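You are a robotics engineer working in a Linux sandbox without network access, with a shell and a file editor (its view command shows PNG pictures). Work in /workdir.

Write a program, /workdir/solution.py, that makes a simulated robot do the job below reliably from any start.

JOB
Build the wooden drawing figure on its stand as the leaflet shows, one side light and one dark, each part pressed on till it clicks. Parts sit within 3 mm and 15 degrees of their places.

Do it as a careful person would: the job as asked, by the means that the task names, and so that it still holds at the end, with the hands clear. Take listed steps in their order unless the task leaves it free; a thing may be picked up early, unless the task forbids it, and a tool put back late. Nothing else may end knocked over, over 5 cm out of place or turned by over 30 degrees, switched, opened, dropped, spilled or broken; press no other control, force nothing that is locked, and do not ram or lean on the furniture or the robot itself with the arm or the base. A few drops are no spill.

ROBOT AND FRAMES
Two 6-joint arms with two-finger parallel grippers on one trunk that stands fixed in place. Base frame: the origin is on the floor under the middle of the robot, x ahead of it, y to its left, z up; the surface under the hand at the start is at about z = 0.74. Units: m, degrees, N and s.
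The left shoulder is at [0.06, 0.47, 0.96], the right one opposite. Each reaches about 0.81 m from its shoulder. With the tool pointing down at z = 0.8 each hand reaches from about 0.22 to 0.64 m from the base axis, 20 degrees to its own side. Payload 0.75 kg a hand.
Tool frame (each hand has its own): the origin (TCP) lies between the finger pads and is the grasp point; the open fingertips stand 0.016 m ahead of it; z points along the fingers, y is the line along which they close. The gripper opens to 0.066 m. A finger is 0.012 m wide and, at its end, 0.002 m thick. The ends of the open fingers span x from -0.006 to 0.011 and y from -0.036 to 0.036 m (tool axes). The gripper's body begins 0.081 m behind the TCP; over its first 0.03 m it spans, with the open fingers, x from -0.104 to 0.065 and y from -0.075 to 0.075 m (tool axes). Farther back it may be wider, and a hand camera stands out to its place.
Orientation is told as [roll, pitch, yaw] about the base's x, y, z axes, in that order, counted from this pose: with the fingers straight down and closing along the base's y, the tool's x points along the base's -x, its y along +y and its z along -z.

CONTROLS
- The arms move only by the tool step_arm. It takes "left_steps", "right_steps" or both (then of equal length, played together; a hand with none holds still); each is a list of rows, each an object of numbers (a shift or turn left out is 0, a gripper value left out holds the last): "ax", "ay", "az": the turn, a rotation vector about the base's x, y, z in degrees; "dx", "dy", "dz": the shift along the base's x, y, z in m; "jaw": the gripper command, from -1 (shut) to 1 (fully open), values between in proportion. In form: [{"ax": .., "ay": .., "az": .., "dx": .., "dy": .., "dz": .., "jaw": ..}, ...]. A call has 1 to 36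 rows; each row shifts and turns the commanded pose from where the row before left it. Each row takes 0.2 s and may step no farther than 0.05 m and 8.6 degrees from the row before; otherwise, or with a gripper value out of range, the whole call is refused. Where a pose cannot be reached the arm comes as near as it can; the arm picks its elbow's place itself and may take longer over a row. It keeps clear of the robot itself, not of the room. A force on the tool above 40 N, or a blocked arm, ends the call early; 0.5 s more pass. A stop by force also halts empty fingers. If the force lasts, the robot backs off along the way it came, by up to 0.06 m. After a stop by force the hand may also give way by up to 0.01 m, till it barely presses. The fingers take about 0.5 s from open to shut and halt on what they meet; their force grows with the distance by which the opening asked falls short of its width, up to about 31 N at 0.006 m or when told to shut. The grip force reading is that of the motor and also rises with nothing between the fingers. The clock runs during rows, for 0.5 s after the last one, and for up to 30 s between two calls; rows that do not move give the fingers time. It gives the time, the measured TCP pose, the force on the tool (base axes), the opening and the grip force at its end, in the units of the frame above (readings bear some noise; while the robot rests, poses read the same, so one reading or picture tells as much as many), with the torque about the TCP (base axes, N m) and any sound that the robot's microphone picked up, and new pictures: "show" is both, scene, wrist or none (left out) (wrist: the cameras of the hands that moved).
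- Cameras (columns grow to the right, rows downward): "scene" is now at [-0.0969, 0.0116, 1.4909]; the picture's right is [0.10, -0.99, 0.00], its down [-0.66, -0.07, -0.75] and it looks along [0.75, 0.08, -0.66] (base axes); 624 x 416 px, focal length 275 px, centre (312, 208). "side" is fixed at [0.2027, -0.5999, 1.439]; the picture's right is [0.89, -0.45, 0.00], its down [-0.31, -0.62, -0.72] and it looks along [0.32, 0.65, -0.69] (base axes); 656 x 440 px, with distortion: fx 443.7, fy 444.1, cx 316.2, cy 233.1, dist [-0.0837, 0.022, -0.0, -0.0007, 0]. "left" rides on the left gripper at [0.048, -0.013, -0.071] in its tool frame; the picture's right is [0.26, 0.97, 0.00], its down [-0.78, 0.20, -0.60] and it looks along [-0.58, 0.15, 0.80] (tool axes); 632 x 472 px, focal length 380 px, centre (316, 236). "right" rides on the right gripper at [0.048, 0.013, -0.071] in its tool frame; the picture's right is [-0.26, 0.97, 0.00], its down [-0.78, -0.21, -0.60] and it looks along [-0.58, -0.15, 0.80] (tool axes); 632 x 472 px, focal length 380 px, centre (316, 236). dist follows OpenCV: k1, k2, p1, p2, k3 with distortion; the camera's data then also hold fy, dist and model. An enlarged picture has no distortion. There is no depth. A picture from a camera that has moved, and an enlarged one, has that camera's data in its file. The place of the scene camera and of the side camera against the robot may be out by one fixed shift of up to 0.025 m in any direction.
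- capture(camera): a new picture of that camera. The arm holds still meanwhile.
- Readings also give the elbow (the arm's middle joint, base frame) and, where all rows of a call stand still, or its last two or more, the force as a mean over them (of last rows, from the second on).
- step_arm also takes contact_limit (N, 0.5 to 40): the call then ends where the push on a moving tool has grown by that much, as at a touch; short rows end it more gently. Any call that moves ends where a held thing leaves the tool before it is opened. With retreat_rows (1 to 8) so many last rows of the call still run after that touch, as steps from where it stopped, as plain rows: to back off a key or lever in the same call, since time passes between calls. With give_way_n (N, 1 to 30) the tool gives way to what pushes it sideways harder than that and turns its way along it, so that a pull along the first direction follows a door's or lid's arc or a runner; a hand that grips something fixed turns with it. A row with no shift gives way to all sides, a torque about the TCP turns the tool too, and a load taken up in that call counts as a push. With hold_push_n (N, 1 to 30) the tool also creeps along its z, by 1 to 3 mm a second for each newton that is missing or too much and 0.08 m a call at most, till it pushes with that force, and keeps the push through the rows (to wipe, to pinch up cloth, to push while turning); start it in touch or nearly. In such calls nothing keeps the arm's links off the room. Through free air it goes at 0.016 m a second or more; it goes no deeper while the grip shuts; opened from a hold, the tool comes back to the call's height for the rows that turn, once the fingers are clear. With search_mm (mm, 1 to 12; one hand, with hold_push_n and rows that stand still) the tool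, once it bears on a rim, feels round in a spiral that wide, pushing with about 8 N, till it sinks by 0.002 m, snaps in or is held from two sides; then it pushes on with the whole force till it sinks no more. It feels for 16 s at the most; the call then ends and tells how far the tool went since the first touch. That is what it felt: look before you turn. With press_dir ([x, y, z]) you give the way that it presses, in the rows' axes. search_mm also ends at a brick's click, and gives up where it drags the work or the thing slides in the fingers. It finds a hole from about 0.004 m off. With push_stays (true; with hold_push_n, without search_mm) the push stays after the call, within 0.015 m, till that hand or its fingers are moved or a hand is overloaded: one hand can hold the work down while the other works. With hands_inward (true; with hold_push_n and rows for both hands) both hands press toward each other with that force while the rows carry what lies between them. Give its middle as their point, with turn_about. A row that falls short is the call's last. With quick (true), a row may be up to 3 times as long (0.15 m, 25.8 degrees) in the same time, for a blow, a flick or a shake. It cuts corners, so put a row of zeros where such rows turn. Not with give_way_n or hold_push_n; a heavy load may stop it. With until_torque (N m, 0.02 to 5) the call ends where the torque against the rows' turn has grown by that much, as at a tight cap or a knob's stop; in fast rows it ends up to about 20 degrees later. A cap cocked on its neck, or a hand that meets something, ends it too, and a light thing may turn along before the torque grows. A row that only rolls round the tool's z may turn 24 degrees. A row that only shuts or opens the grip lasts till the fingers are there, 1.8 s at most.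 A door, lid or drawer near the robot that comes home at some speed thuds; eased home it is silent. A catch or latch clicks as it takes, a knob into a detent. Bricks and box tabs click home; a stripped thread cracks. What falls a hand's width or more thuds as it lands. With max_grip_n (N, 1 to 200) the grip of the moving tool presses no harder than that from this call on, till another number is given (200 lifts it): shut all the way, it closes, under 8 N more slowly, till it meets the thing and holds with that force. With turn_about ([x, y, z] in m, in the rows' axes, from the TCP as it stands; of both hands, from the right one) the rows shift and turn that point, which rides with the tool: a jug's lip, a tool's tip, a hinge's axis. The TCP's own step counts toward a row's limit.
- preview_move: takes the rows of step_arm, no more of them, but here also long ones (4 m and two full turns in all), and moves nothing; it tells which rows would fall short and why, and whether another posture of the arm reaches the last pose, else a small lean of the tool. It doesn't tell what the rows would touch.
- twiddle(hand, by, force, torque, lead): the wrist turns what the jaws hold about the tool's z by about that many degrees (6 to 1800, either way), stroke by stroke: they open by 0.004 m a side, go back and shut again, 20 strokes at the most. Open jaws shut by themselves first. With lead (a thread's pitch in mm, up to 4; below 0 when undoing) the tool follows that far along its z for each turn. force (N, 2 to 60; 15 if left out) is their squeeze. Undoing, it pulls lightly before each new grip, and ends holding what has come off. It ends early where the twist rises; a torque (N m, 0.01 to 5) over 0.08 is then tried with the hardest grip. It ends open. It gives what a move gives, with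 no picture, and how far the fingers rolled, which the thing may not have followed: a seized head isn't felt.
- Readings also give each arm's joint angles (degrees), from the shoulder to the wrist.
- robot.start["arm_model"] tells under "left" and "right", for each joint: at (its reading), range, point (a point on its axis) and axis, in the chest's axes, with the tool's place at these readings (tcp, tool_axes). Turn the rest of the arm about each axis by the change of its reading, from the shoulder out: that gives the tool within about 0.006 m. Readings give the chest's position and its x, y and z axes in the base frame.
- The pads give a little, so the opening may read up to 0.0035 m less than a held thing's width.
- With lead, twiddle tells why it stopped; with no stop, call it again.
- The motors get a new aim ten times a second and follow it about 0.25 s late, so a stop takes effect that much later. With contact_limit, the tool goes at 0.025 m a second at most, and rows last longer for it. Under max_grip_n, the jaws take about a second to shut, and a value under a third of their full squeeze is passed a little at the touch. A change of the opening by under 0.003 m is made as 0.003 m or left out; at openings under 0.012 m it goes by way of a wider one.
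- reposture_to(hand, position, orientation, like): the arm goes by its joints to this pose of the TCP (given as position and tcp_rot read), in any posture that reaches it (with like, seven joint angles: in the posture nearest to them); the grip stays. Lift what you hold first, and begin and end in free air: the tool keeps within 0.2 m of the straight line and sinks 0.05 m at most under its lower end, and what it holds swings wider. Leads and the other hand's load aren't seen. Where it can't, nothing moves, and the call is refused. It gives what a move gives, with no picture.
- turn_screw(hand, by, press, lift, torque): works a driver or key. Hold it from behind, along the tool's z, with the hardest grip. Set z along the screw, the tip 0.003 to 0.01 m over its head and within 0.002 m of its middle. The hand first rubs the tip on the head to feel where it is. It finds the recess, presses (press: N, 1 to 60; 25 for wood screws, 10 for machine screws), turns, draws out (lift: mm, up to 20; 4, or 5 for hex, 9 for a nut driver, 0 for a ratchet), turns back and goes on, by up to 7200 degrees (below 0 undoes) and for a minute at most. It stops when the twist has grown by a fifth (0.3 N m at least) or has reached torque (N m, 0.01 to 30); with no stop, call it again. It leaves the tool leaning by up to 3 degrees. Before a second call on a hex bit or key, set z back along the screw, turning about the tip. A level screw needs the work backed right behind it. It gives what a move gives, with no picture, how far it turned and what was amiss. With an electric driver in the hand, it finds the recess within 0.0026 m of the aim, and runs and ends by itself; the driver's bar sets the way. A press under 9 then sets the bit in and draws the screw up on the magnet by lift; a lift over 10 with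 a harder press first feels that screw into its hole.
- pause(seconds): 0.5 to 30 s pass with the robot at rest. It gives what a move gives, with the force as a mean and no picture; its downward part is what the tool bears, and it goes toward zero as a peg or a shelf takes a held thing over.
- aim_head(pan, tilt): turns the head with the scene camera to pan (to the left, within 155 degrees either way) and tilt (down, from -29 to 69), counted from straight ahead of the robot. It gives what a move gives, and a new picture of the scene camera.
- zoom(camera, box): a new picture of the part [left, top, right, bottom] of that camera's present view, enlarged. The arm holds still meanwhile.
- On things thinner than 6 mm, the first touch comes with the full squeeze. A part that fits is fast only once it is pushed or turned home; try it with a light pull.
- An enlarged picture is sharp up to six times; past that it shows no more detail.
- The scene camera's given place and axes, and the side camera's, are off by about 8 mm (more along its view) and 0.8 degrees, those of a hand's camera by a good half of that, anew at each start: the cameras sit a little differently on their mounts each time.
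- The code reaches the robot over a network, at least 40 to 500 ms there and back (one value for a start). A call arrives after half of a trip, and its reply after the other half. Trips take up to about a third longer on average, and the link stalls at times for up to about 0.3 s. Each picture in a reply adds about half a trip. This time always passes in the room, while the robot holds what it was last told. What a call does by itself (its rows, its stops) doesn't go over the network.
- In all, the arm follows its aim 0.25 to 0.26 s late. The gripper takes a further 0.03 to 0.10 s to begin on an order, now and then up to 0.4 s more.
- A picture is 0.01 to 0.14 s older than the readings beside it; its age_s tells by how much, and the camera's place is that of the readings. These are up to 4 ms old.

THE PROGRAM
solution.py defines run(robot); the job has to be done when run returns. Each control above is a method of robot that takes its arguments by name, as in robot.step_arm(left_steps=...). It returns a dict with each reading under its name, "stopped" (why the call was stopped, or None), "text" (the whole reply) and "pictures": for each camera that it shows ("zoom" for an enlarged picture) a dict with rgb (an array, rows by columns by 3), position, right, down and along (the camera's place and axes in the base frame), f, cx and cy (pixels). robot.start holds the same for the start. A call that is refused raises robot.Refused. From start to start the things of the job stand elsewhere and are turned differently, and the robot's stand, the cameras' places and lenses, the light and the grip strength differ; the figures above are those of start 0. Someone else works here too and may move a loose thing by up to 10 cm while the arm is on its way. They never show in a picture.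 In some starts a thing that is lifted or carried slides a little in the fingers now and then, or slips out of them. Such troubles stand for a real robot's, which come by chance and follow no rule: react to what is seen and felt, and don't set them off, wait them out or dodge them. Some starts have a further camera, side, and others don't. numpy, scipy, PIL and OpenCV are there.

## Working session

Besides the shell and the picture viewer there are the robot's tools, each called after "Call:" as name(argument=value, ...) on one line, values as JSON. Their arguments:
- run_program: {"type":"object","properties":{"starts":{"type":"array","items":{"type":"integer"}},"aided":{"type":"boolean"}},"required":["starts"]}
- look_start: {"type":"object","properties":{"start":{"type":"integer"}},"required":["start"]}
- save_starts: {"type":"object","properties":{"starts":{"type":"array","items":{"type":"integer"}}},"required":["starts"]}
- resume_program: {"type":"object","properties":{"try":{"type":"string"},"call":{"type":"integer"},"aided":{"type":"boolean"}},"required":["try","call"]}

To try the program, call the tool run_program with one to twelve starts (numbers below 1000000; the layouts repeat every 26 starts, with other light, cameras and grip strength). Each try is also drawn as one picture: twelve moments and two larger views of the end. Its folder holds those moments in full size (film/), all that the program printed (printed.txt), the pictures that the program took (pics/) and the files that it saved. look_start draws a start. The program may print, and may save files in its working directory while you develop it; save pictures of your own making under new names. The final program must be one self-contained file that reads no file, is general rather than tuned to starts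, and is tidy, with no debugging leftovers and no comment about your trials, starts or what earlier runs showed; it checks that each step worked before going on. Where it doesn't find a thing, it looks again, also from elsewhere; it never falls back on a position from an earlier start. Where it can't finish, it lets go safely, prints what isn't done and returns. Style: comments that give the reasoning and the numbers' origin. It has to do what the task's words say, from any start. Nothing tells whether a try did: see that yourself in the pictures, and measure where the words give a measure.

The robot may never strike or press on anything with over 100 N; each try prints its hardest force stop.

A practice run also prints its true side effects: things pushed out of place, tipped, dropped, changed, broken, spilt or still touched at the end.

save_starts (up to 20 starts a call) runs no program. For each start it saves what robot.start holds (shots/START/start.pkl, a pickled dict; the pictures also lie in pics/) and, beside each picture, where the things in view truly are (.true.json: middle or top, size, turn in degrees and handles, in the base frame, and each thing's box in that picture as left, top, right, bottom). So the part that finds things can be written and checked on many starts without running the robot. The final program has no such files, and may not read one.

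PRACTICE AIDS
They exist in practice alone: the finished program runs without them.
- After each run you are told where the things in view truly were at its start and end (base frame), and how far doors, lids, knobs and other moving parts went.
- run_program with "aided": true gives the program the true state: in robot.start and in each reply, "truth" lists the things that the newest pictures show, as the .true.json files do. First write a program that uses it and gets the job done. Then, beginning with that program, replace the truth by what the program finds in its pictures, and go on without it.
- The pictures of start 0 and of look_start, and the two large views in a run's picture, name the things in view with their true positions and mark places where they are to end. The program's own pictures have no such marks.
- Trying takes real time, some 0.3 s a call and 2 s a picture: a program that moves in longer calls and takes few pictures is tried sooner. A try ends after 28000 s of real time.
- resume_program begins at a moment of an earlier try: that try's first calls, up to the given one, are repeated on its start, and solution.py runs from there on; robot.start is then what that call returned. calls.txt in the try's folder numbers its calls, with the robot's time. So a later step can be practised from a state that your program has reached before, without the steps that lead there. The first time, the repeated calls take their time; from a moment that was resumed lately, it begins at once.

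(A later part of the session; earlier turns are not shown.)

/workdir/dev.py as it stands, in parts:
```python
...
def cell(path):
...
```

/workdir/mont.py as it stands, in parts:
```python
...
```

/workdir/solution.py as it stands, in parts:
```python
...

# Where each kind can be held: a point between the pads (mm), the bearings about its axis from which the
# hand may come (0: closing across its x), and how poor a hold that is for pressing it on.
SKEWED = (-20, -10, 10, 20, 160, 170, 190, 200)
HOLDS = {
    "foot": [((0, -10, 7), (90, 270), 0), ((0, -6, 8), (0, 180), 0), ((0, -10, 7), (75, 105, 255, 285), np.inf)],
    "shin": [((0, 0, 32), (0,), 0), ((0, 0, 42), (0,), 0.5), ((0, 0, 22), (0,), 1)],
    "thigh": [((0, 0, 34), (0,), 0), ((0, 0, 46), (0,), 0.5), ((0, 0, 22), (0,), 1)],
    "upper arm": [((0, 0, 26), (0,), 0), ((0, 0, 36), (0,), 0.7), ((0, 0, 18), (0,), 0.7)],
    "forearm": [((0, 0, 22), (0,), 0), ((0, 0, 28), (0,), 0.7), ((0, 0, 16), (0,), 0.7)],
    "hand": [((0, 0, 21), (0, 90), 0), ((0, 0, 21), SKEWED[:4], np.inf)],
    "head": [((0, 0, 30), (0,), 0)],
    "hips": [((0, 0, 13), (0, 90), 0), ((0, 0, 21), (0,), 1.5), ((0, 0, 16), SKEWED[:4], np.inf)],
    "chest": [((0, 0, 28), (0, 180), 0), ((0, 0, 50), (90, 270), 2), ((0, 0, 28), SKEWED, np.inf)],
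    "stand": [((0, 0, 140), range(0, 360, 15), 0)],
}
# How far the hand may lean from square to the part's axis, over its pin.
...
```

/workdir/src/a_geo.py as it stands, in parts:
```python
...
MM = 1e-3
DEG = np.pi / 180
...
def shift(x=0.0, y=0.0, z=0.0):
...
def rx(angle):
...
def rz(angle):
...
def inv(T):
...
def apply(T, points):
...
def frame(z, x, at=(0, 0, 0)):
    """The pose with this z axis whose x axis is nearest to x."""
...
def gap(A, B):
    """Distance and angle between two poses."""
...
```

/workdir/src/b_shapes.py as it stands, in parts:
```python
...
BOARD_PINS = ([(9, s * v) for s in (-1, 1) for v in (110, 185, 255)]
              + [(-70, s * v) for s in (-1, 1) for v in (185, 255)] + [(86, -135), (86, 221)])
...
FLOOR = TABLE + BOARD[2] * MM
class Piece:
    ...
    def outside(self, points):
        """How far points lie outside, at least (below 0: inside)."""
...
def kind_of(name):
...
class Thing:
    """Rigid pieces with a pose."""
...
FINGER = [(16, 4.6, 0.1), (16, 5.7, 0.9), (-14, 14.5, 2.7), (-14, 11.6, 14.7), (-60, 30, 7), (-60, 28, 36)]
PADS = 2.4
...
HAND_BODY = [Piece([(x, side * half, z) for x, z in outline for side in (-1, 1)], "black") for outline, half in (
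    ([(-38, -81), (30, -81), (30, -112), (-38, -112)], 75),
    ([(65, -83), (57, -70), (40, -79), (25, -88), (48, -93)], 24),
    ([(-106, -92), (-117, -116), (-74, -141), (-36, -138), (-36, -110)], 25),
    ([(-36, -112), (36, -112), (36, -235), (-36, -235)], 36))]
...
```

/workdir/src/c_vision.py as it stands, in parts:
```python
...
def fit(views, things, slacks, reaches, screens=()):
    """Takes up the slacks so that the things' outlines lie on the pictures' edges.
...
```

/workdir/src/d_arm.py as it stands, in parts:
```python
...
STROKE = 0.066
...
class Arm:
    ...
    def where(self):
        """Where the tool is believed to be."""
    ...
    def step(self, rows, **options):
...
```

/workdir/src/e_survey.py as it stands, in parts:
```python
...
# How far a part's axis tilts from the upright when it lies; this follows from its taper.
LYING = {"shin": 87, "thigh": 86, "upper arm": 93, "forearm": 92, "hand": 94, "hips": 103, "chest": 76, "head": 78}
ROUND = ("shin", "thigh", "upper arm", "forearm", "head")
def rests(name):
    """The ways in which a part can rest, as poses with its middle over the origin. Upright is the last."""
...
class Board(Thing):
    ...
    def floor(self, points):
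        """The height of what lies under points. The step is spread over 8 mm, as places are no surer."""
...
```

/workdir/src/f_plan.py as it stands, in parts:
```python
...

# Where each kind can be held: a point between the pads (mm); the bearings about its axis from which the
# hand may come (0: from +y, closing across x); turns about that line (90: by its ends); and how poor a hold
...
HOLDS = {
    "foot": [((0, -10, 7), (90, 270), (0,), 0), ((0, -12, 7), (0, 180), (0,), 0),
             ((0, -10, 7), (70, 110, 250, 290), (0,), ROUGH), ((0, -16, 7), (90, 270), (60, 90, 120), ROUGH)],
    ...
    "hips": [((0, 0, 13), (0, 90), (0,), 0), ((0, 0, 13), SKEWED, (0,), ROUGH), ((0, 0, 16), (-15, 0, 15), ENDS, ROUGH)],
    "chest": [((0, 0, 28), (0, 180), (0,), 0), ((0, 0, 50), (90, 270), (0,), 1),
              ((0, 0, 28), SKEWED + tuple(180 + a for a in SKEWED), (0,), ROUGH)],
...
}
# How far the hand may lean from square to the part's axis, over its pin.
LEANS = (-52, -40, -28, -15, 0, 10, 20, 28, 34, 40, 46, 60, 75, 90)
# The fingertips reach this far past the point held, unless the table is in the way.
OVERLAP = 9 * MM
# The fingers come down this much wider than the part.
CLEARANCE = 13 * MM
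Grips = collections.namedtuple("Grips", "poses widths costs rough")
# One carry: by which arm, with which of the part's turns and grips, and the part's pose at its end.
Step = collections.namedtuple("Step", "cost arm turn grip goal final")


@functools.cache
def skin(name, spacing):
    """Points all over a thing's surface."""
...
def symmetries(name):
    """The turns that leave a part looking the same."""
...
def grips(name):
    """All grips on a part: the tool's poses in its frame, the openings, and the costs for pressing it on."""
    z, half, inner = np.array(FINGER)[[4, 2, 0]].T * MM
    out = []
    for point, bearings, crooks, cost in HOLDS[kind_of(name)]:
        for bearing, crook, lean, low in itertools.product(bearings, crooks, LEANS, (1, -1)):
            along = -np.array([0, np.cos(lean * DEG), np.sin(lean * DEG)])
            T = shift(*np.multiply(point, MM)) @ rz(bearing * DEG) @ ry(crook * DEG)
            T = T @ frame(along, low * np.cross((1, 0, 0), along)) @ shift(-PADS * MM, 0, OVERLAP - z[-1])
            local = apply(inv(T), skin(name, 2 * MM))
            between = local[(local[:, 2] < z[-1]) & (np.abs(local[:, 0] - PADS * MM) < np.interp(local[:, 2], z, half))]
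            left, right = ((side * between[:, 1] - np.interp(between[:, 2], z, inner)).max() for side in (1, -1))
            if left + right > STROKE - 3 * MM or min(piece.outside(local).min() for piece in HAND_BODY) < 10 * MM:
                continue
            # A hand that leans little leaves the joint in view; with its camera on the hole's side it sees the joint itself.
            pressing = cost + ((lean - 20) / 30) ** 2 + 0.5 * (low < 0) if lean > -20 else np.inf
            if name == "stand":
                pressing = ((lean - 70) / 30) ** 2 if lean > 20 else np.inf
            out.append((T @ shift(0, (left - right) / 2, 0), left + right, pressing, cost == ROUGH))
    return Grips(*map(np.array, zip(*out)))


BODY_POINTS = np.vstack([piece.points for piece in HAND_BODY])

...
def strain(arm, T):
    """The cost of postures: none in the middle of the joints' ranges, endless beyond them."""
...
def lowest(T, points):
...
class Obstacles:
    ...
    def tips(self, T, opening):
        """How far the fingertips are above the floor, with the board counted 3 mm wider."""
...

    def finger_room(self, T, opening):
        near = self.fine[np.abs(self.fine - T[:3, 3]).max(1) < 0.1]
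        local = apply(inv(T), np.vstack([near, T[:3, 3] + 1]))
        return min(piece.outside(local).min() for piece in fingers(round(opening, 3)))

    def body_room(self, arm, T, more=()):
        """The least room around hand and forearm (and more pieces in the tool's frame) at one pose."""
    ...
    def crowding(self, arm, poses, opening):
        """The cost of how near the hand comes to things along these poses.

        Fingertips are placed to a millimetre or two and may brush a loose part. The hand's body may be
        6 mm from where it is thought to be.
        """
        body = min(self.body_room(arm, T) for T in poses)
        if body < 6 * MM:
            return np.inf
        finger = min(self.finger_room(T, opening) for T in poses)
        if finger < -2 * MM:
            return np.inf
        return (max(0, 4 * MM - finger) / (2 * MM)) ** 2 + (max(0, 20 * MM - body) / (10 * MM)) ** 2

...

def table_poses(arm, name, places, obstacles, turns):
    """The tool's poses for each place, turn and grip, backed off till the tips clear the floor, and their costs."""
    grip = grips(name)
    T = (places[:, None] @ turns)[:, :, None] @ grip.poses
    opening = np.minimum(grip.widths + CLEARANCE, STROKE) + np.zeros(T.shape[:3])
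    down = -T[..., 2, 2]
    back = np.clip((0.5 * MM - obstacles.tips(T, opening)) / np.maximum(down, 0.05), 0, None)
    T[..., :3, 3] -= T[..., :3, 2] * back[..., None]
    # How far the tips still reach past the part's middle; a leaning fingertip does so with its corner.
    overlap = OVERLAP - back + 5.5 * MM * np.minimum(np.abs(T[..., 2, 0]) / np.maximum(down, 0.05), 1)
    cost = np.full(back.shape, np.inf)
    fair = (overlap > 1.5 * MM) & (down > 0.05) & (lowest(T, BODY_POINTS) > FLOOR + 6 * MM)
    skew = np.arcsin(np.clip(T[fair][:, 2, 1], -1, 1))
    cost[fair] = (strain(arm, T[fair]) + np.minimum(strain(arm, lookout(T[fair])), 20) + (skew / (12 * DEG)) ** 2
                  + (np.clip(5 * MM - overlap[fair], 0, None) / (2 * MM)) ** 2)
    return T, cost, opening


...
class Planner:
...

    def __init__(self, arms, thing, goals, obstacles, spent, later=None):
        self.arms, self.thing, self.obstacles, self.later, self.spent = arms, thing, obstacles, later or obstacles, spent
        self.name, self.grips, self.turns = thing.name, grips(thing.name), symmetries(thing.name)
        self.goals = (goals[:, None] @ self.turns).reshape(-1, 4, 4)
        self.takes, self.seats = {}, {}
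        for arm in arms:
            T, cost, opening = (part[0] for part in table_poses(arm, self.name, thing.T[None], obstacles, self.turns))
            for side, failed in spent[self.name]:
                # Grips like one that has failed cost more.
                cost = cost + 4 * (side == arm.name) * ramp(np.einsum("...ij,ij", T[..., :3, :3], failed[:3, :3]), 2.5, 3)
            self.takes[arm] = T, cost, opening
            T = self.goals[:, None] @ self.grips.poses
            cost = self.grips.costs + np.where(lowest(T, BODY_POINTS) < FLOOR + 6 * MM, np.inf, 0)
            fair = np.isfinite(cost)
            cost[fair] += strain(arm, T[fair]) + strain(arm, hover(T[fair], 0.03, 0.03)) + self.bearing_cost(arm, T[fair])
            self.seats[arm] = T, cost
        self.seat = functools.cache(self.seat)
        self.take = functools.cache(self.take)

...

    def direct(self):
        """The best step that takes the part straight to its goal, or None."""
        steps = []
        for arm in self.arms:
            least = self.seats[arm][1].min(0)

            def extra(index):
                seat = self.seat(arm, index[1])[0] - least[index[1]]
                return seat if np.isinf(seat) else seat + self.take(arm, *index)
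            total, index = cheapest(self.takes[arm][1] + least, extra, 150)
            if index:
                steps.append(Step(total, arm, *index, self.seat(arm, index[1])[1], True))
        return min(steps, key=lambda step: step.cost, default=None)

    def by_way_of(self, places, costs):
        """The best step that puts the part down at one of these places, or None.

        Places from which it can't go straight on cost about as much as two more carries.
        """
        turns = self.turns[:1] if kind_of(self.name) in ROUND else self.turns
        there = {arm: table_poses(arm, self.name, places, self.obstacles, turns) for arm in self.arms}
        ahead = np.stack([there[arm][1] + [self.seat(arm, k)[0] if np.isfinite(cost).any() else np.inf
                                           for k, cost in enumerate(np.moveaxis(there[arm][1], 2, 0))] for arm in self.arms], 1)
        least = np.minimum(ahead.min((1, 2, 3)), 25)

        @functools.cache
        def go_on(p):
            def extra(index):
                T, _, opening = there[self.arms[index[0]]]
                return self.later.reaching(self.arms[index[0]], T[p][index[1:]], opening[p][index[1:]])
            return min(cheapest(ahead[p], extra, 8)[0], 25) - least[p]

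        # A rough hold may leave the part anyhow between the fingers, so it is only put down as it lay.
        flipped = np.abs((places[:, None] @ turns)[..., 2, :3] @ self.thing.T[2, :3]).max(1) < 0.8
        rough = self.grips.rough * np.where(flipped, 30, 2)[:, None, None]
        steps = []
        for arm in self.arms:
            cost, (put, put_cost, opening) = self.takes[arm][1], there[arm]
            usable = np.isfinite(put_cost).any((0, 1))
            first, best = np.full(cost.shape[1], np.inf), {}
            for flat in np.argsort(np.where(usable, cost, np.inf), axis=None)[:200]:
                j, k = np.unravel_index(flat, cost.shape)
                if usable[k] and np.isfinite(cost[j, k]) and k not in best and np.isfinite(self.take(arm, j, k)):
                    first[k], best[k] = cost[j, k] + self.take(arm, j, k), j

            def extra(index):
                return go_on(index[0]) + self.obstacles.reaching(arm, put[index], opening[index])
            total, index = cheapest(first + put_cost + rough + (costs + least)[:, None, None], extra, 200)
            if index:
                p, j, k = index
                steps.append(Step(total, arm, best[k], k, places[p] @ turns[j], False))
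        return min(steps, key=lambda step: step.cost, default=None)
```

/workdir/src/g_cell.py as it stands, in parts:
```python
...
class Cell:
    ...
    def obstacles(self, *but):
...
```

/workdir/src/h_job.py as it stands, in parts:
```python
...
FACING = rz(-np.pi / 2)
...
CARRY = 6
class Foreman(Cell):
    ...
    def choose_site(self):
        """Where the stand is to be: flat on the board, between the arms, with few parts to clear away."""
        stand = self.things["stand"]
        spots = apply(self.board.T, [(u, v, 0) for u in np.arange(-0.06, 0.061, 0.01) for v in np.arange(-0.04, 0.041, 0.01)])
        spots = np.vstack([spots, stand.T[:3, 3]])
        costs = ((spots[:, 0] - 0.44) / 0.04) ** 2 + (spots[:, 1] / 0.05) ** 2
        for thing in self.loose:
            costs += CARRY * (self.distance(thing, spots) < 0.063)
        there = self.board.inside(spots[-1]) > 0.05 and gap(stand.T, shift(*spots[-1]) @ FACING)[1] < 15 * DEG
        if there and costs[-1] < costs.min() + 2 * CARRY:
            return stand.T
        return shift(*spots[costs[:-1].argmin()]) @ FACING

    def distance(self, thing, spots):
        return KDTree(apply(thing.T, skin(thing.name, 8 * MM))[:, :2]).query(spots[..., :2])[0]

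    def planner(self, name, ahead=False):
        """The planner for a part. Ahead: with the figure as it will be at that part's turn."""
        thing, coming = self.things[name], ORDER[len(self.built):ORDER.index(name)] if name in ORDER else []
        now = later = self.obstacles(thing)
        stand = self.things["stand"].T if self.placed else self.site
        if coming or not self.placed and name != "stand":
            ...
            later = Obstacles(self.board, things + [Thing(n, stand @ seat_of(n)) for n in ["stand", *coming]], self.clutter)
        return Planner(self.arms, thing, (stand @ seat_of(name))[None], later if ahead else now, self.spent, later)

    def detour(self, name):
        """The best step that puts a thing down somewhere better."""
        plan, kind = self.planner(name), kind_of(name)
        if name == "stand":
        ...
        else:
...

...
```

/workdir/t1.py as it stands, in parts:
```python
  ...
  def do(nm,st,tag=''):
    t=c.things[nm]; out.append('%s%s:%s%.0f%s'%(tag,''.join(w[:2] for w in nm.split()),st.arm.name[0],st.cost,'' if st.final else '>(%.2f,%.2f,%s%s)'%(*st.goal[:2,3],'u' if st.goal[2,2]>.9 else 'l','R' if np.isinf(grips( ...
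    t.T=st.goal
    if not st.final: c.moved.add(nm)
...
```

```bash
cd /workdir; python3 - <<'E'
s=open('src/f_plan.py').read()
s=s.replace('''"chest": [((0, 0, 28), (0, 180), (0,), 0), ((0, 0, 50), (90, 270), (0,), 1),''','''"chest": [((0, 0, 28), (0, 180), (0,), 0), ((0, 0, 22), (0, 180), (0,), 0.5), ((0, 0, 50), (90, 270), (0,), 1),''')
open('src/f_plan.py','w').write(s)
s=open('src/e_survey.py').read()
s=s.replace('"hand": 94, "hips": 103, "chest": 76','"hand": 98, "hips": 100, "chest": 86')
open('src/e_survey.py','w').write(s)
E
export OMP_NUM_THREADS=1 OPENBLAS_NUM_THREADS=1; (timeout 550 python3 t1.py 1 2 5 7 10 & timeout 550 python3 t1.py 4 11 12 14 16; wait)
```

```text
4 19s [0.46 0.07] 19 lifo:l9>(0.37,0.22,u) lifo:l7 dafo:r8>(0.41,-0.13,l) dafo:r7 Hliupar:r8>(0.42,-0.17,l) lish:l0 dash:r0 lith:l0 dath:r0 hi:l8 ch:r2 he:l0 liupar:l3 daupar:r1 lifo:l0 dafo:r1 liha:l3 daha:l10>(0.40,-0.16,lR) daha:r2
1 29s [0.46 0.02] 20 lifo:r17>(0.39,-0.21,lR) lifo:r13 dafo:r7>(0.42,-0.20,l) dafo:r7 Hch:r27>(0.41,-0.32,l) lish:l2>(0.43,0.24,l) lish:l0 dash:r0 lith:l0 dath:r0 hi:l2 ch:r8>(0.47,-0.35,u) ch:r2 he:l0 liupar:l0 daupar:r0 lifo:l0 dafo:r0 liha:l6 daha:r4
11 19s [0.47 0.04] 19 st:l0 FAIL no hand can take the light foot dafo:r10>(0.39,-0.28,lR) dafo:r8 lish:l1 dash:r0 lith:l0 dath:r0 hi:l11>(0.41,0.23,lR) hi:l1 FAIL no hand can take the chest he:l0 liupar:l0 daupar:r0 lifo:l1 dafo:r2 liha:l4>(0.42,0.18,lR) liha:l1 daha:r5
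2 44s [0.5  0.12] 24 daupar:l2>(0.32,0.16,l) st:r0>(0.50,0.12,uR) st:l0 lifo:l10>(0.41,0.26,u) lifo:l7 dafo:l21>(0.40,0.26,u) dafo:l12 Hhi:l10>(0.30,0.24,lR) Hch:l29>(0.28,0.31,l) lish:l0 dash:r1 lith:l1 dath:r6 hi:l2 ch:l10>(0.30,0.25,u) ch:l2 he:l0 liupar:l7 daupar:r0 lifo:l2 dafo:r2 liha:l3 daha:r6>(0.33,0.16,l) daha:l4
5 18s [ 0.44 -0.  ] 19 st:r0 lifo:r14>(0.35,-0.17,l) lifo:r13 dafo:r7 lish:l0 dash:r0 lith:l0 dath:r0 FAIL no hand can take the hips ch:r30>(0.51,-0.22,lR) ch:r6>(0.51,-0.25,u) ch:r1 he:l0 liupar:l4 daupar:r0 lifo:l0 dafo:r0 liha:l2 daha:r3
7 12s [ 0.46 -0.08] 19 lifo:r14>(0.37,-0.22,lR) lifo:r12 dafo:r9 Hhi:l13>(0.40,0.26,lR) lish:l0 dash:r1 lith:l0 dath:r1 hi:l3 ch:r20>(0.38,-0.20,u) ch:r2 he:l0 liupar:r3 daupar:r0 lifo:l0 dafo:r0 liha:l5>(0.41,0.28,lR) liha:l2 daha:r3
10 20s [0.44 0.03] 22 st:l1 lifo:l25>(0.42,0.23,lR) lifo:l7>(0.43,0.21,u) lifo:l7 dafo:r10>(0.37,-0.27,u) dafo:r7 Hch:r27>(0.33,-0.34,lR) Hhi:l6>(0.41,0.21,lR) lish:l0 dash:r1 lith:l1 dath:r0 hi:l2 ch:r6>(0.47,-0.31,u) ch:r2 he:l0 liupar:l0 daupar:r2 lifo:l1 dafo:r0 FAIL no hand can take the light hand daha:r5
12 116s [0.51 0.1 ] 35 hi:l3>(0.44,0.29,l) st:l1 lifo:l12>(0.31,0.23,u) lifo:l8 dafo:r28>(0.41,-0.23,lR) dafo:r25>(0.41,-0.21,l) dafo:r25>(0.41,-0.21,l) dafo:r25>(0.41,-0.21,l) dafo:r25>(0.41,-0.21,l) dafo:r25>(0.41,-0.21,l) dafo:r25>(0.41,-0.21,l) dafo:r25>(0.41,-0.21,l) LOOP Hch:r26>(0.41,-0.22,l) lish:l0 dash:l5 lith:l8 dath:l6 hi:l2 ch:r25>(0.41,-0.22,l) ch:r25>(0.41,-0.22,l) ch:r25>(0.41,-0.22,l) ch:r25>(0.41,-0.22,l) ch:r25>(0.41,-0.22,l) ch:r25>(0.41,-0.22,l) ch:r25>(0.41,-0.22,l) ch:r25>(0.41,-0.22,l) LOOP he:l0 liupar:l0 daupar:l3 lifo:l5 dafo:r1 liha:l1 daha:l4
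14 16s [ 0.44 -0.  ] 20 st:l0 lifo:r22>(0.32,-0.30,lR) lifo:r13 dafo:r8 lish:l0 dash:r0 lith:l0 dath:r1 hi:r3 ch:r27>(0.30,-0.17,l) ch:r7>(0.30,-0.14,u) ch:r2 he:l0 liupar:l4 daupar:r1 lifo:l4 dafo:r1 liha:l3 daha:r5>(0.40,-0.16,lR) daha:r2
16 8s [0.46 0.03] 18 lifo:l13>(0.37,0.18,lR) lifo:l7 dafo:r13>(0.38,-0.21,u) dafo:r9 Hch:r8>(0.47,-0.35,u) lish:l0 dash:r1 lith:l0 dath:r0 hi:l9 ch:r2 he:l0 liupar:l0 daupar:r0 lifo:l1 dafo:r0 liha:l2 daha:r4
```

```bash
cd /workdir; python3 - <<'E'
s=open('src/f_plan.py').read()
s=s.replace('''# The fingertips reach this far past the point held, unless the table is in the way.
OVERLAP = 9 * MM
''','')
s=s.replace('''@functools.cache
def grips(name):''','''def overlap_of(name):
    """How far the fingertips reach past the point held. On a foot they have to stay above its sole."""
    return (4 if "foot" in name else 9) * MM


@functools.cache
def grips(name):''')
s=s.replace("shift(-PADS * MM, 0, OVERLAP - z[-1])","shift(-PADS * MM, 0, overlap_of(name) - z[-1])").replace("overlap = OVERLAP - back","overlap = overlap_of(name) - back")
s=s.replace("[((0, -10, 7), (90, 270), (0,), 0), ((0, -12, 7), (0, 180), (0,), 0),","[((0, -10, 8.5), (90, 270), (0,), 0.5), ((0, -12, 8.5), (0, 180), (0,), 0),")
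s=s.replace("(max(0, 20 * MM - body) / (10 * MM)) ** 2","(max(0, 20 * MM - body) / (7 * MM)) ** 2")
open('src/f_plan.py','w').write(s)
s=open('src/h_job.py').read()
a=s.index('        spots = apply(self.board.T, [(u, v, 0)'); b=s.index('    def distance')
s=s[:a]+'''        spots = np.array([(x, y, 0) for x in np.arange(0.36, 0.53, 0.01) for y in np.arange(-0.1, 0.11, 0.01)] + [stand.T[:3, 3]])
        spots[:, 2] = self.board.floor(spots)
        pins = KDTree(apply(self.board.T, [(u * MM, v * MM, 0) for u, v in BOARD_PINS])).query(spots)[0]
        inside = self.board.inside(spots)
        costs = ((spots[:, 0] - 0.43) / 0.04) ** 2 + (spots[:, 1] / 0.04) ** 2
        for thing in self.loose:
            costs += CARRY * (self.distance(thing, spots) < 0.063)
        fair = np.where((pins > 0.065) & ((inside > 0.05) | (inside < -0.068)), costs, np.inf)[:-1]
        askew = gap(stand.T, FACING)[1]
        if askew < 15 * DEG and stand.T[2, 2] > np.cos(3 * DEG) and inside[-1] > 0.04 and costs[-1] < fair.min() + CARRY:
            return stand.T
        return shift(*spots[fair.argmin()]) @ FACING

'''+s[b:]
s=s.replace("flat on the board, between","on a flat floor, between")
open('src/h_job.py','w').write(s)
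E
cat > t2.py <<'E'
from dev import *
for s,n in ((5,'hips'),(11,'chest'),(11,'light foot')):
  c=cell(f'states/start{s}/state.pkl'); c.site=c.choose_site(); c.placed=True; t=c.things[n]; ob=c.obstacles(t); g=grips(n); print(s,n,t.centre,t.T[2,:3])
  for a in c.arms:
    T,cost,op=table_poses(a,n,t.T[None],ob,symmetries(n)); T,cost,op=T[0],cost[0],op[0]
    ok=np.isfinite(strain(a,T))&(T[...,2,2]<-.3)
    for j,k in zip(*np.nonzero(ok)):
        print('  ',a.name,k,'z',T[j,k][:3,2],'y%.2f'%T[j,k][2,1],'cost %.1f'%cost[j,k],'low %.0f'%((lowest(T[j,k],BODY_POINTS)-FLOOR)/MM),'back %.1f'%((inv(t.T@symmetries(n)[j]@g.poses[k])@T[j,k])[2,3]/MM),'room %.0f %.0f'%(ob.body_room(a,T[j,k])/MM,ob.finger_room(T[j,k],op[j,k])/MM))
E
export OMP_NUM_THREADS=1 OPENBLAS_NUM_THREADS=1; python3 t2.py | head -60
```

```text
5 hips [ 0.61 -0.05  0.76] [-0.16  0.98 -0.14]
   right 56 z [ 0.2   0.74 -0.64] y-0.48 cost inf low 21 back -13.9 room 0 -1
   right 57 z [ 0.2   0.74 -0.64] y0.48 cost inf low 4 back -13.9 room 0 -1
   right 58 z [ 0.29  0.59 -0.75] y-0.48 cost inf low 35 back -12.0 room 12 10
   right 59 z [ 0.29  0.59 -0.75] y0.48 cost inf low 29 back -12.0 room 9 10
   right 60 z [ 0.38  0.42 -0.83] y-0.48 cost inf low 46 back -10.5 room 23 12
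   right 61 z [ 0.38  0.42 -0.83] y0.48 cost inf low 42 back -10.5 room 21 12
   right 63 z [ 0.45  0.2  -0.87] y0.48 cost inf low 53 back -9.2 room 35 19
11 chest [ 0.61 -0.04  0.76] [-0.17  0.98  0.05]
   left 122 z [ 0.57 -0.53 -0.63] y-0.50 cost inf low 27 back -17.0 room 27 23
   left 123 z [ 0.57 -0.53 -0.63] y0.50 cost inf low 11 back -17.0 room 11 23
   left 132 z [ 0.74 -0.39 -0.54] y-0.34 cost 10.4 low 12 back -12.2 room 12 16
   left 133 z [ 0.74 -0.39 -0.54] y0.34 cost inf low -17 back -12.2 room -17 16
11 light foot [0.63 0.05 0.75] [-0.05  0.23  0.97]
   left 68 z [ 0.83 -0.13 -0.55] y-0.05 cost inf low 2 back 0.0 room 2 27
   left 69 z [ 0.83 -0.13 -0.55] y0.05 cost inf low -31 back 0.0 room -31 27
   left 70 z [ 0.74 -0.13 -0.66] y-0.05 cost 2.9 low 16 back 0.0 room 16 27
   left 71 z [ 0.74 -0.13 -0.66] y0.05 cost inf low -10 back 0.0 room -10 27
   left 250 z [ 0.72 -0.12 -0.69] y-0.73 cost inf low 17 back -16.7 room 17 45
   left 251 z [ 0.72 -0.12 -0.69] y0.73 cost inf low 17 back -16.7 room 17 45
   left 364 z [ 0.49 -0.71 -0.51] y-0.73 cost inf low -10 back -33.6 room -10 16
   left 366 z [ 0.37 -0.84 -0.4 ] y-0.73 cost inf low -25 back -38.7 room -25 9
```

```bash
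cd /workdir; python3 - <<'E'
from st import T
for n,t in T[4].items(): print(n,t.get('size'),{k:v for k,v in t.items() if k not in('size','name','centre','yaw','tilt','box')})
E
```

```text
weighted figure stand [0.11, 0.11, 0.162] {'foot_top_z': [0.749, 0.911]}
light foot [0.018, 0.044, 0.024] {'foot_top_z': [0.748, 0.767]}
light shin [0.018, 0.018, 0.064] {'foot_top_z': [0.738, 0.759]}
light thigh [0.022, 0.022, 0.07] {'foot_top_z': [0.743, 0.775]}
dark foot [0.018, 0.044, 0.024] {'foot_top_z': [0.748, 0.767]}
dark shin [0.018, 0.018, 0.064] {'foot_top_z': [0.745, 0.77]}
dark thigh [0.022, 0.022, 0.07] {'foot_top_z': [0.743, 0.775]}
hips [0.062, 0.033, 0.041] {'foot_top_z': [0.74, 0.788]}
chest [0.097, 0.033, 0.072] {'foot_top_z': [0.73, 0.78]}
head [0.03, 0.03, 0.046] {'foot_top_z': [0.749, 0.795]}
light upper arm [0.019, 0.019, 0.056] {'foot_top_z': [0.735, 0.761]}
light forearm [0.014, 0.014, 0.044] {'foot_top_z': [0.746, 0.764]}
light hand [0.019, 0.014, 0.036] {'foot_top_z': [0.744, 0.765]}
dark upper arm [0.019, 0.019, 0.056] {'foot_top_z': [0.744, 0.77]}
dark forearm [0.014, 0.014, 0.044] {'foot_top_z': [0.746, 0.764]}
dark hand [0.019, 0.014, 0.036] {'foot_top_z': [0.735, 0.756]}
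```

```bash
cd /workdir; python3 - <<'E'
s=open('src/f_plan.py').read()
a=s.index('# Where each kind can be held'); b=s.index('# How far the hand may lean')
s=s[:a]+'''# Where each kind can be held: a point between the pads (mm), the bearings about its axis from which the
# hand may come (0: from +y, closing across x), and how poor a hold that is for pressing it on.
HOLDS = {
    "foot": [((0, -10, 8.5), (90, 270), 0.5), ((0, -12, 8.5), (0, 180), 0)],
    "shin": [((0, 0, 30), (0,), 0), ((0, 0, 42), (0,), 1), ((0, 0, 20), (0,), 0.5)],
    "thigh": [((0, 0, 32), (0,), 0), ((0, 0, 46), (0,), 1), ((0, 0, 22), (0,), 0.5)],
    "upper arm": [((0, 0, 26), (0,), 0), ((0, 0, 36), (0,), 0.7)],
    "forearm": [((0, 0, 21), (0,), 0), ((0, 0, 28), (0,), 0.7)],
    "hand": [((0, 0, 22), (0, 90), 0)],
    "head": [((0, 0, 29), (0,), 0)],
    "hips": [((0, 0, 13), (0, 90), 0)],
    "chest": [((0, 0, 28), (0, 180), 0), ((0, 0, 22), (0, 180), 0.5), ((0, 0, 50), (90, 270), 1)],
    "stand": [((0, 0, 140), range(0, 360, 15), 0)],
}
'''+s[b:]
s=s.replace("LEANS = (-52, -40,","LEANS = (-46, -40,")
s=s.replace('''# One carry: by which arm, with which of the part's turns and grips, and the part's pose at its end.
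Step = collections.namedtuple("Step", "cost arm turn grip goal final")''','''# One carry: the part's pose before and after it, the tool's pose on the part, and the part's width there.
Step = collections.namedtuple("Step", "cost arm start goal grip width rough final")''')
a=s.index('@functools.cache\ndef grips'); b=s.index('BODY_POINTS =')
s=s[:a]+'''def grip_on(name, at, lean, flip):
    """The tool's pose on a part and the part's width there, or None if the hand doesn't fit.

    In the frame at, the fingers close along x and come from +y, leaning toward +z. Flip turns the hand over.
    """
    z, half, inner = np.array(FINGER)[[4, 2, 0]].T * MM
    along = -np.array([0, np.cos(lean * DEG), np.sin(lean * DEG)])
    T = at @ frame(along, np.cross((-1 if flip else 1, 0, 0), along)) @ shift(-PADS * MM, 0, overlap_of(name) - z[-1])
    local = apply(inv(T), skin(name, 2 * MM))
    between = local[(local[:, 2] < z[-1]) & (np.abs(local[:, 0] - PADS * MM) < np.interp(local[:, 2], z, half))]
    left, right = ((side * between[:, 1] - np.interp(between[:, 2], z, inner)).max() for side in (1, -1))
    if left + right < STROKE - 3 * MM and min(piece.outside(local[::5]).min() for piece in HAND_BODY) > 10 * MM:
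        return T @ shift(0, (left - right) / 2, 0), left + right
    return None


@functools.cache
def good_grips(name):
    """The grips that hold a part squarely, with their costs for pressing it on."""
    out = []
    for point, bearings, cost in HOLDS[kind_of(name)]:
        for bearing, lean, flip in itertools.product(bearings, LEANS, (False, True)):
            # A hand that leans little leaves the joint in view; unflipped, its own camera sees the joint too.
            pressing = cost + ((lean - 20) / 30) ** 2 + 0.5 * flip if lean > -20 else np.inf
            if name == "stand":
                pressing = ((lean - 70) / 30) ** 2 if lean > 20 else np.inf
            if grip := grip_on(name, shift(*np.multiply(point, MM)) @ rz(bearing * DEG), lean, flip):
                out.append((*grip, pressing, False))
    return out


def rough_grips(thing):
    """Grips from all around on a part as it lies. They only serve to fetch it from where no good one reaches."""
    point = apply(thing.T, np.multiply(HOLDS[kind_of(thing.name)][0][0], MM))
    found = [grip_on(thing.name, inv(thing.T) @ shift(*point) @ rz(yaw * DEG) @ rx(np.pi / 2), lean, flip)
             for yaw in range(0, 360, 15) for lean, flip in ((0, False), (28, False), (40, False), (40, True), (46, True), (53, True))]
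    return [(*grip, np.inf, True) for grip in found if grip]


'''+s[b:]
s=s.replace('''def table_poses(arm, name, places, obstacles, turns):
    """The tool's poses for each place, turn and grip, backed off till the tips clear the floor, and their costs."""
    grip = grips(name)
    T = (places[:, None] @ turns)[:, :, None] @ grip.poses
    opening = np.minimum(grip.widths + CLEARANCE, STROKE) + np.zeros(T.shape[:3])
    down = -T[..., 2, 2]
    back = np.clip((0.5 * MM - obstacles.tips(T, opening)) / np.maximum(down, 0.05), 0, None)
    T[..., :3, 3] -= T[..., :3, 2] * back[..., None]
''','''def table_poses(arm, name, places, grips, obstacles):
    """The tool's poses for each place and grip, their costs, and the openings on the way there."""
    T = places[..., None, :, :] @ grips.poses
    opening = np.minimum(grips.widths + CLEARANCE, STROKE) + np.zeros(T.shape[:-2])
    down = -T[..., 2, 2]
    T, back = obstacles.backed_off(T, opening)
''')
s=s.replace('''    def finger_room(self''','''    def backed_off(self, T, opening):
        """Poses drawn back along the fingers till the tips clear the floor, and by how much."""
        back = np.clip((0.5 * MM - self.tips(T, opening)) / np.maximum(-T[..., 2, 2], 0.05), 0, None)
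        T = T.copy()
        T[..., :3, 3] -= T[..., :3, 2] * back[..., None]
        return T, back

    def finger_room(self''')
s=s.replace('''        self.name, self.grips, self.turns = thing.name, grips(thing.name), symmetries(thing.name)
''','''        self.name, self.turns = thing.name, symmetries(thing.name)
        # Of the poses that look alike, the one with y uppermost comes first, as it does among the rests.
        self.starts = max(thing.T @ self.turns, key=lambda T: T[2, 1]) @ self.turns
        lying = Thing(self.name, self.starts[0])
        self.grips = Grips(*map(np.array, zip(*good_grips(self.name), *(rough_grips(lying) if rough else []))))
''')
s=s.replace("obstacles, spent, later=None):","obstacles, spent, later, rough):").replace("later or obstacles","later")
s=s.replace("(part[0] for part in table_poses(arm, self.name, thing.T[None], obstacles, self.turns))","table_poses(arm, self.name, self.starts, self.grips, obstacles)")
s=s.replace('''    def direct(self):''','''    def step(self, cost, arm, j, k, goal, final):
        return Step(cost, arm, self.starts[j], goal, self.grips.poses[k], self.grips.widths[k], self.grips.rough[k], final)

    def direct(self):''')
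s=s.replace("steps.append(Step(total, arm, *index, self.seat","steps.append(self.step(total, arm, *index, self.seat").replace("steps.append(Step(total, arm, best[k]","steps.append(self.step(total, arm, best[k]")
s=s.replace('''        turns = self.turns[:1] if kind_of(self.name) in ROUND else self.turns
        there = {arm: table_poses(arm, self.name, places, self.obstacles, turns) for arm in self.arms}
''','''        places = places[:, None] @ (self.turns[:1] if kind_of(self.name) in ROUND else self.turns)
        there = {arm: table_poses(arm, self.name, places, self.grips, self.obstacles) for arm in self.arms}
''')
s=s.replace('''        flipped = np.abs((places[:, None] @ turns)[..., 2, :3] @ self.thing.T[2, :3]).max(1) < 0.8
        rough = self.grips.rough * np.where(flipped, 30, 2)[:, None, None]
''','''        rough = self.grips.rough * np.where(places[..., 2, :3] @ self.starts[0, 2, :3] < 0.8, 1000, 4)[..., None]
''')
s=s.replace("places[p] @ turns[j], False","places[p, j], False")
open('src/f_plan.py','w').write(s)
s=open('src/h_job.py').read()
s=s.replace("def planner(self, name, ahead=False):","def planner(self, name, ahead=False, rough=False):").replace("self.spent, later)","self.spent, later, rough)")
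s=s.replace("plan, kind = self.planner(name), kind_of(name)",'plan, kind = self.planner(name, rough=name != "stand"), kind_of(name)')
open('src/h_job.py','w').write(s)
E
sed -i "s/np.isinf(grips(nm).costs\[st.grip\])/st.rough/" t1.py
export OMP_NUM_THREADS=1 OPENBLAS_NUM_THREADS=1; (timeout 550 python3 t1.py 1 2 5 7 10 & timeout 550 python3 t1.py 4 11 12 14 16; wait)
```

```text
4 15s [0.46 0.07] 19 lifo:l6>(0.37,0.21,u) lifo:l3 dafo:r4>(0.42,-0.15,l) dafo:r3 Hliupar:r8>(0.42,-0.17,l) Hdaha:l17>(0.41,0.21,lR) lish:l0 dash:r0 lith:l0 dath:r0 hi:l9 ch:r2 he:l0 liupar:l3 daupar:r1 lifo:l0 dafo:r1 liha:l3 daha:l4
1 20s [0.46 0.02] 20 lifo:r14>(0.39,-0.20,lR) lifo:r9 dafo:r3>(0.39,-0.21,l) dafo:r3 Hch:r27>(0.41,-0.32,l) lish:l2>(0.41,0.26,l) lish:l0 dash:r0 lith:l0 dath:r0 hi:l2 ch:r10>(0.47,-0.35,u) ch:r2 he:l0 liupar:l0 daupar:r0 lifo:l0 dafo:r0 liha:l7 daha:r4
11 12s [0.48 0.02] 20 st:l0 lifo:l12>(0.40,0.21,uR) lifo:l4 dafo:r9>(0.32,-0.20,lR) dafo:r3 lish:l0 dash:r1 lith:l0 dath:r0 hi:l12>(0.40,0.20,lR) hi:l1 FAIL no hand can take the chest he:l0 liupar:l0 daupar:r0 lifo:l1 dafo:r2 liha:l4>(0.41,0.18,l) liha:l1 daha:r5
2 18s [ 0.43 -0.  ] 21 dafo:r1>(0.35,-0.22,l) st:r1 lifo:l7>(0.42,0.24,u) lifo:l3 dafo:r4>(0.42,-0.31,l) dafo:r2 Hch:l7>(0.44,0.22,u) lish:l0 dash:r1 lith:l1 dath:l10 hi:l8>(0.33,0.21,lR) hi:l2 ch:l3 he:l0 liupar:l7 daupar:l4 lifo:l2 dafo:r0 liha:l3 daha:r2
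12 16s [0.51 0.05] 18 dafo:r4>(0.39,-0.22,l) st:l1 lifo:l6>(0.44,0.27,u) lifo:l2 dafo:r3 lish:l0 dash:l5 lith:l8 dath:l6 hi:l2 ch:r3 he:l0 liupar:l0 daupar:l3 lifo:l5 dafo:r1 liha:l2 daha:r3
5 9s [ 0.43 -0.  ] 20 st:r0 lifo:r10>(0.35,-0.17,l) lifo:r9 dafo:r3 lish:l0 dash:r0 lith:l0 dath:r0 hi:r9>(0.40,-0.25,lR) hi:r2 ch:r31>(0.48,-0.23,l) ch:r6>(0.51,-0.25,u) ch:r1 he:l0 liupar:l4 daupar:r0 lifo:l0 dafo:r0 liha:l2 daha:r3
14 9s [ 0.43 -0.  ] 20 st:l0 lifo:r14>(0.32,-0.30,lR) lifo:r8 dafo:r3 lish:l1 dash:r0 lith:l0 dath:r1 hi:r3 ch:r27>(0.30,-0.17,l) ch:r9>(0.30,0.17,u) ch:l2 he:l0 liupar:l3 daupar:r1 lifo:l4 dafo:r1 liha:l3 daha:r6>(0.42,-0.17,lR) daha:r2
7 9s [ 0.46 -0.08] 19 lifo:r10>(0.37,-0.22,l) lifo:r8 dafo:r7 Hhi:l10>(0.40,0.26,lR) lish:l0 dash:r1 lith:l0 dath:r1 hi:l3 ch:r21>(0.38,-0.20,u) ch:r2 he:l0 liupar:r3 daupar:r0 lifo:l0 dafo:r0 liha:l6>(0.41,0.28,lR) liha:l2 daha:r3
16 8s [0.46 0.03] 18 lifo:l8>(0.37,0.17,lR) lifo:l2 dafo:r7>(0.39,-0.31,l) dafo:r6 Hch:r9>(0.47,-0.35,u) lish:l0 dash:r1 lith:l0 dath:r0 hi:l9 ch:r2 he:l0 liupar:l0 daupar:r0 lifo:l1 dafo:r0 liha:l2 daha:r4
10 10s [0.43 0.03] 21 st:l1 lifo:l9>(0.41,0.29,u) lifo:l2 dafo:r7>(0.37,-0.27,u) dafo:r2 Hch:r27>(0.33,-0.34,l) lish:l0 dash:r1 lith:l1 dath:r0 hi:l9>(0.52,0.20,lR) hi:l2 ch:r7>(0.41,-0.31,u) ch:r2 he:l0 liupar:l0 daupar:r4 lifo:l1 dafo:r0 FAIL no hand can take the light hand daha:r6
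```

```bash
cd /workdir && wc -l src/*.py && cat build.sh
```

```text
   94 src/a_geo.py
  149 src/b_shapes.py
  271 src/c_vision.py
  191 src/d_arm.py
  250 src/e_survey.py
  393 src/f_plan.py
  186 src/g_cell.py
   99 src/h_job.py
   37 src/z_debug.py
 1670 total
#!/bin/sh
# build.sh [extra.py]: development build with the debug hooks
cd /workdir; cat src/[a-z]_*.py $1 > solution.py; python3 -c "import ast;ast.parse(open('solution.py').read())"
```

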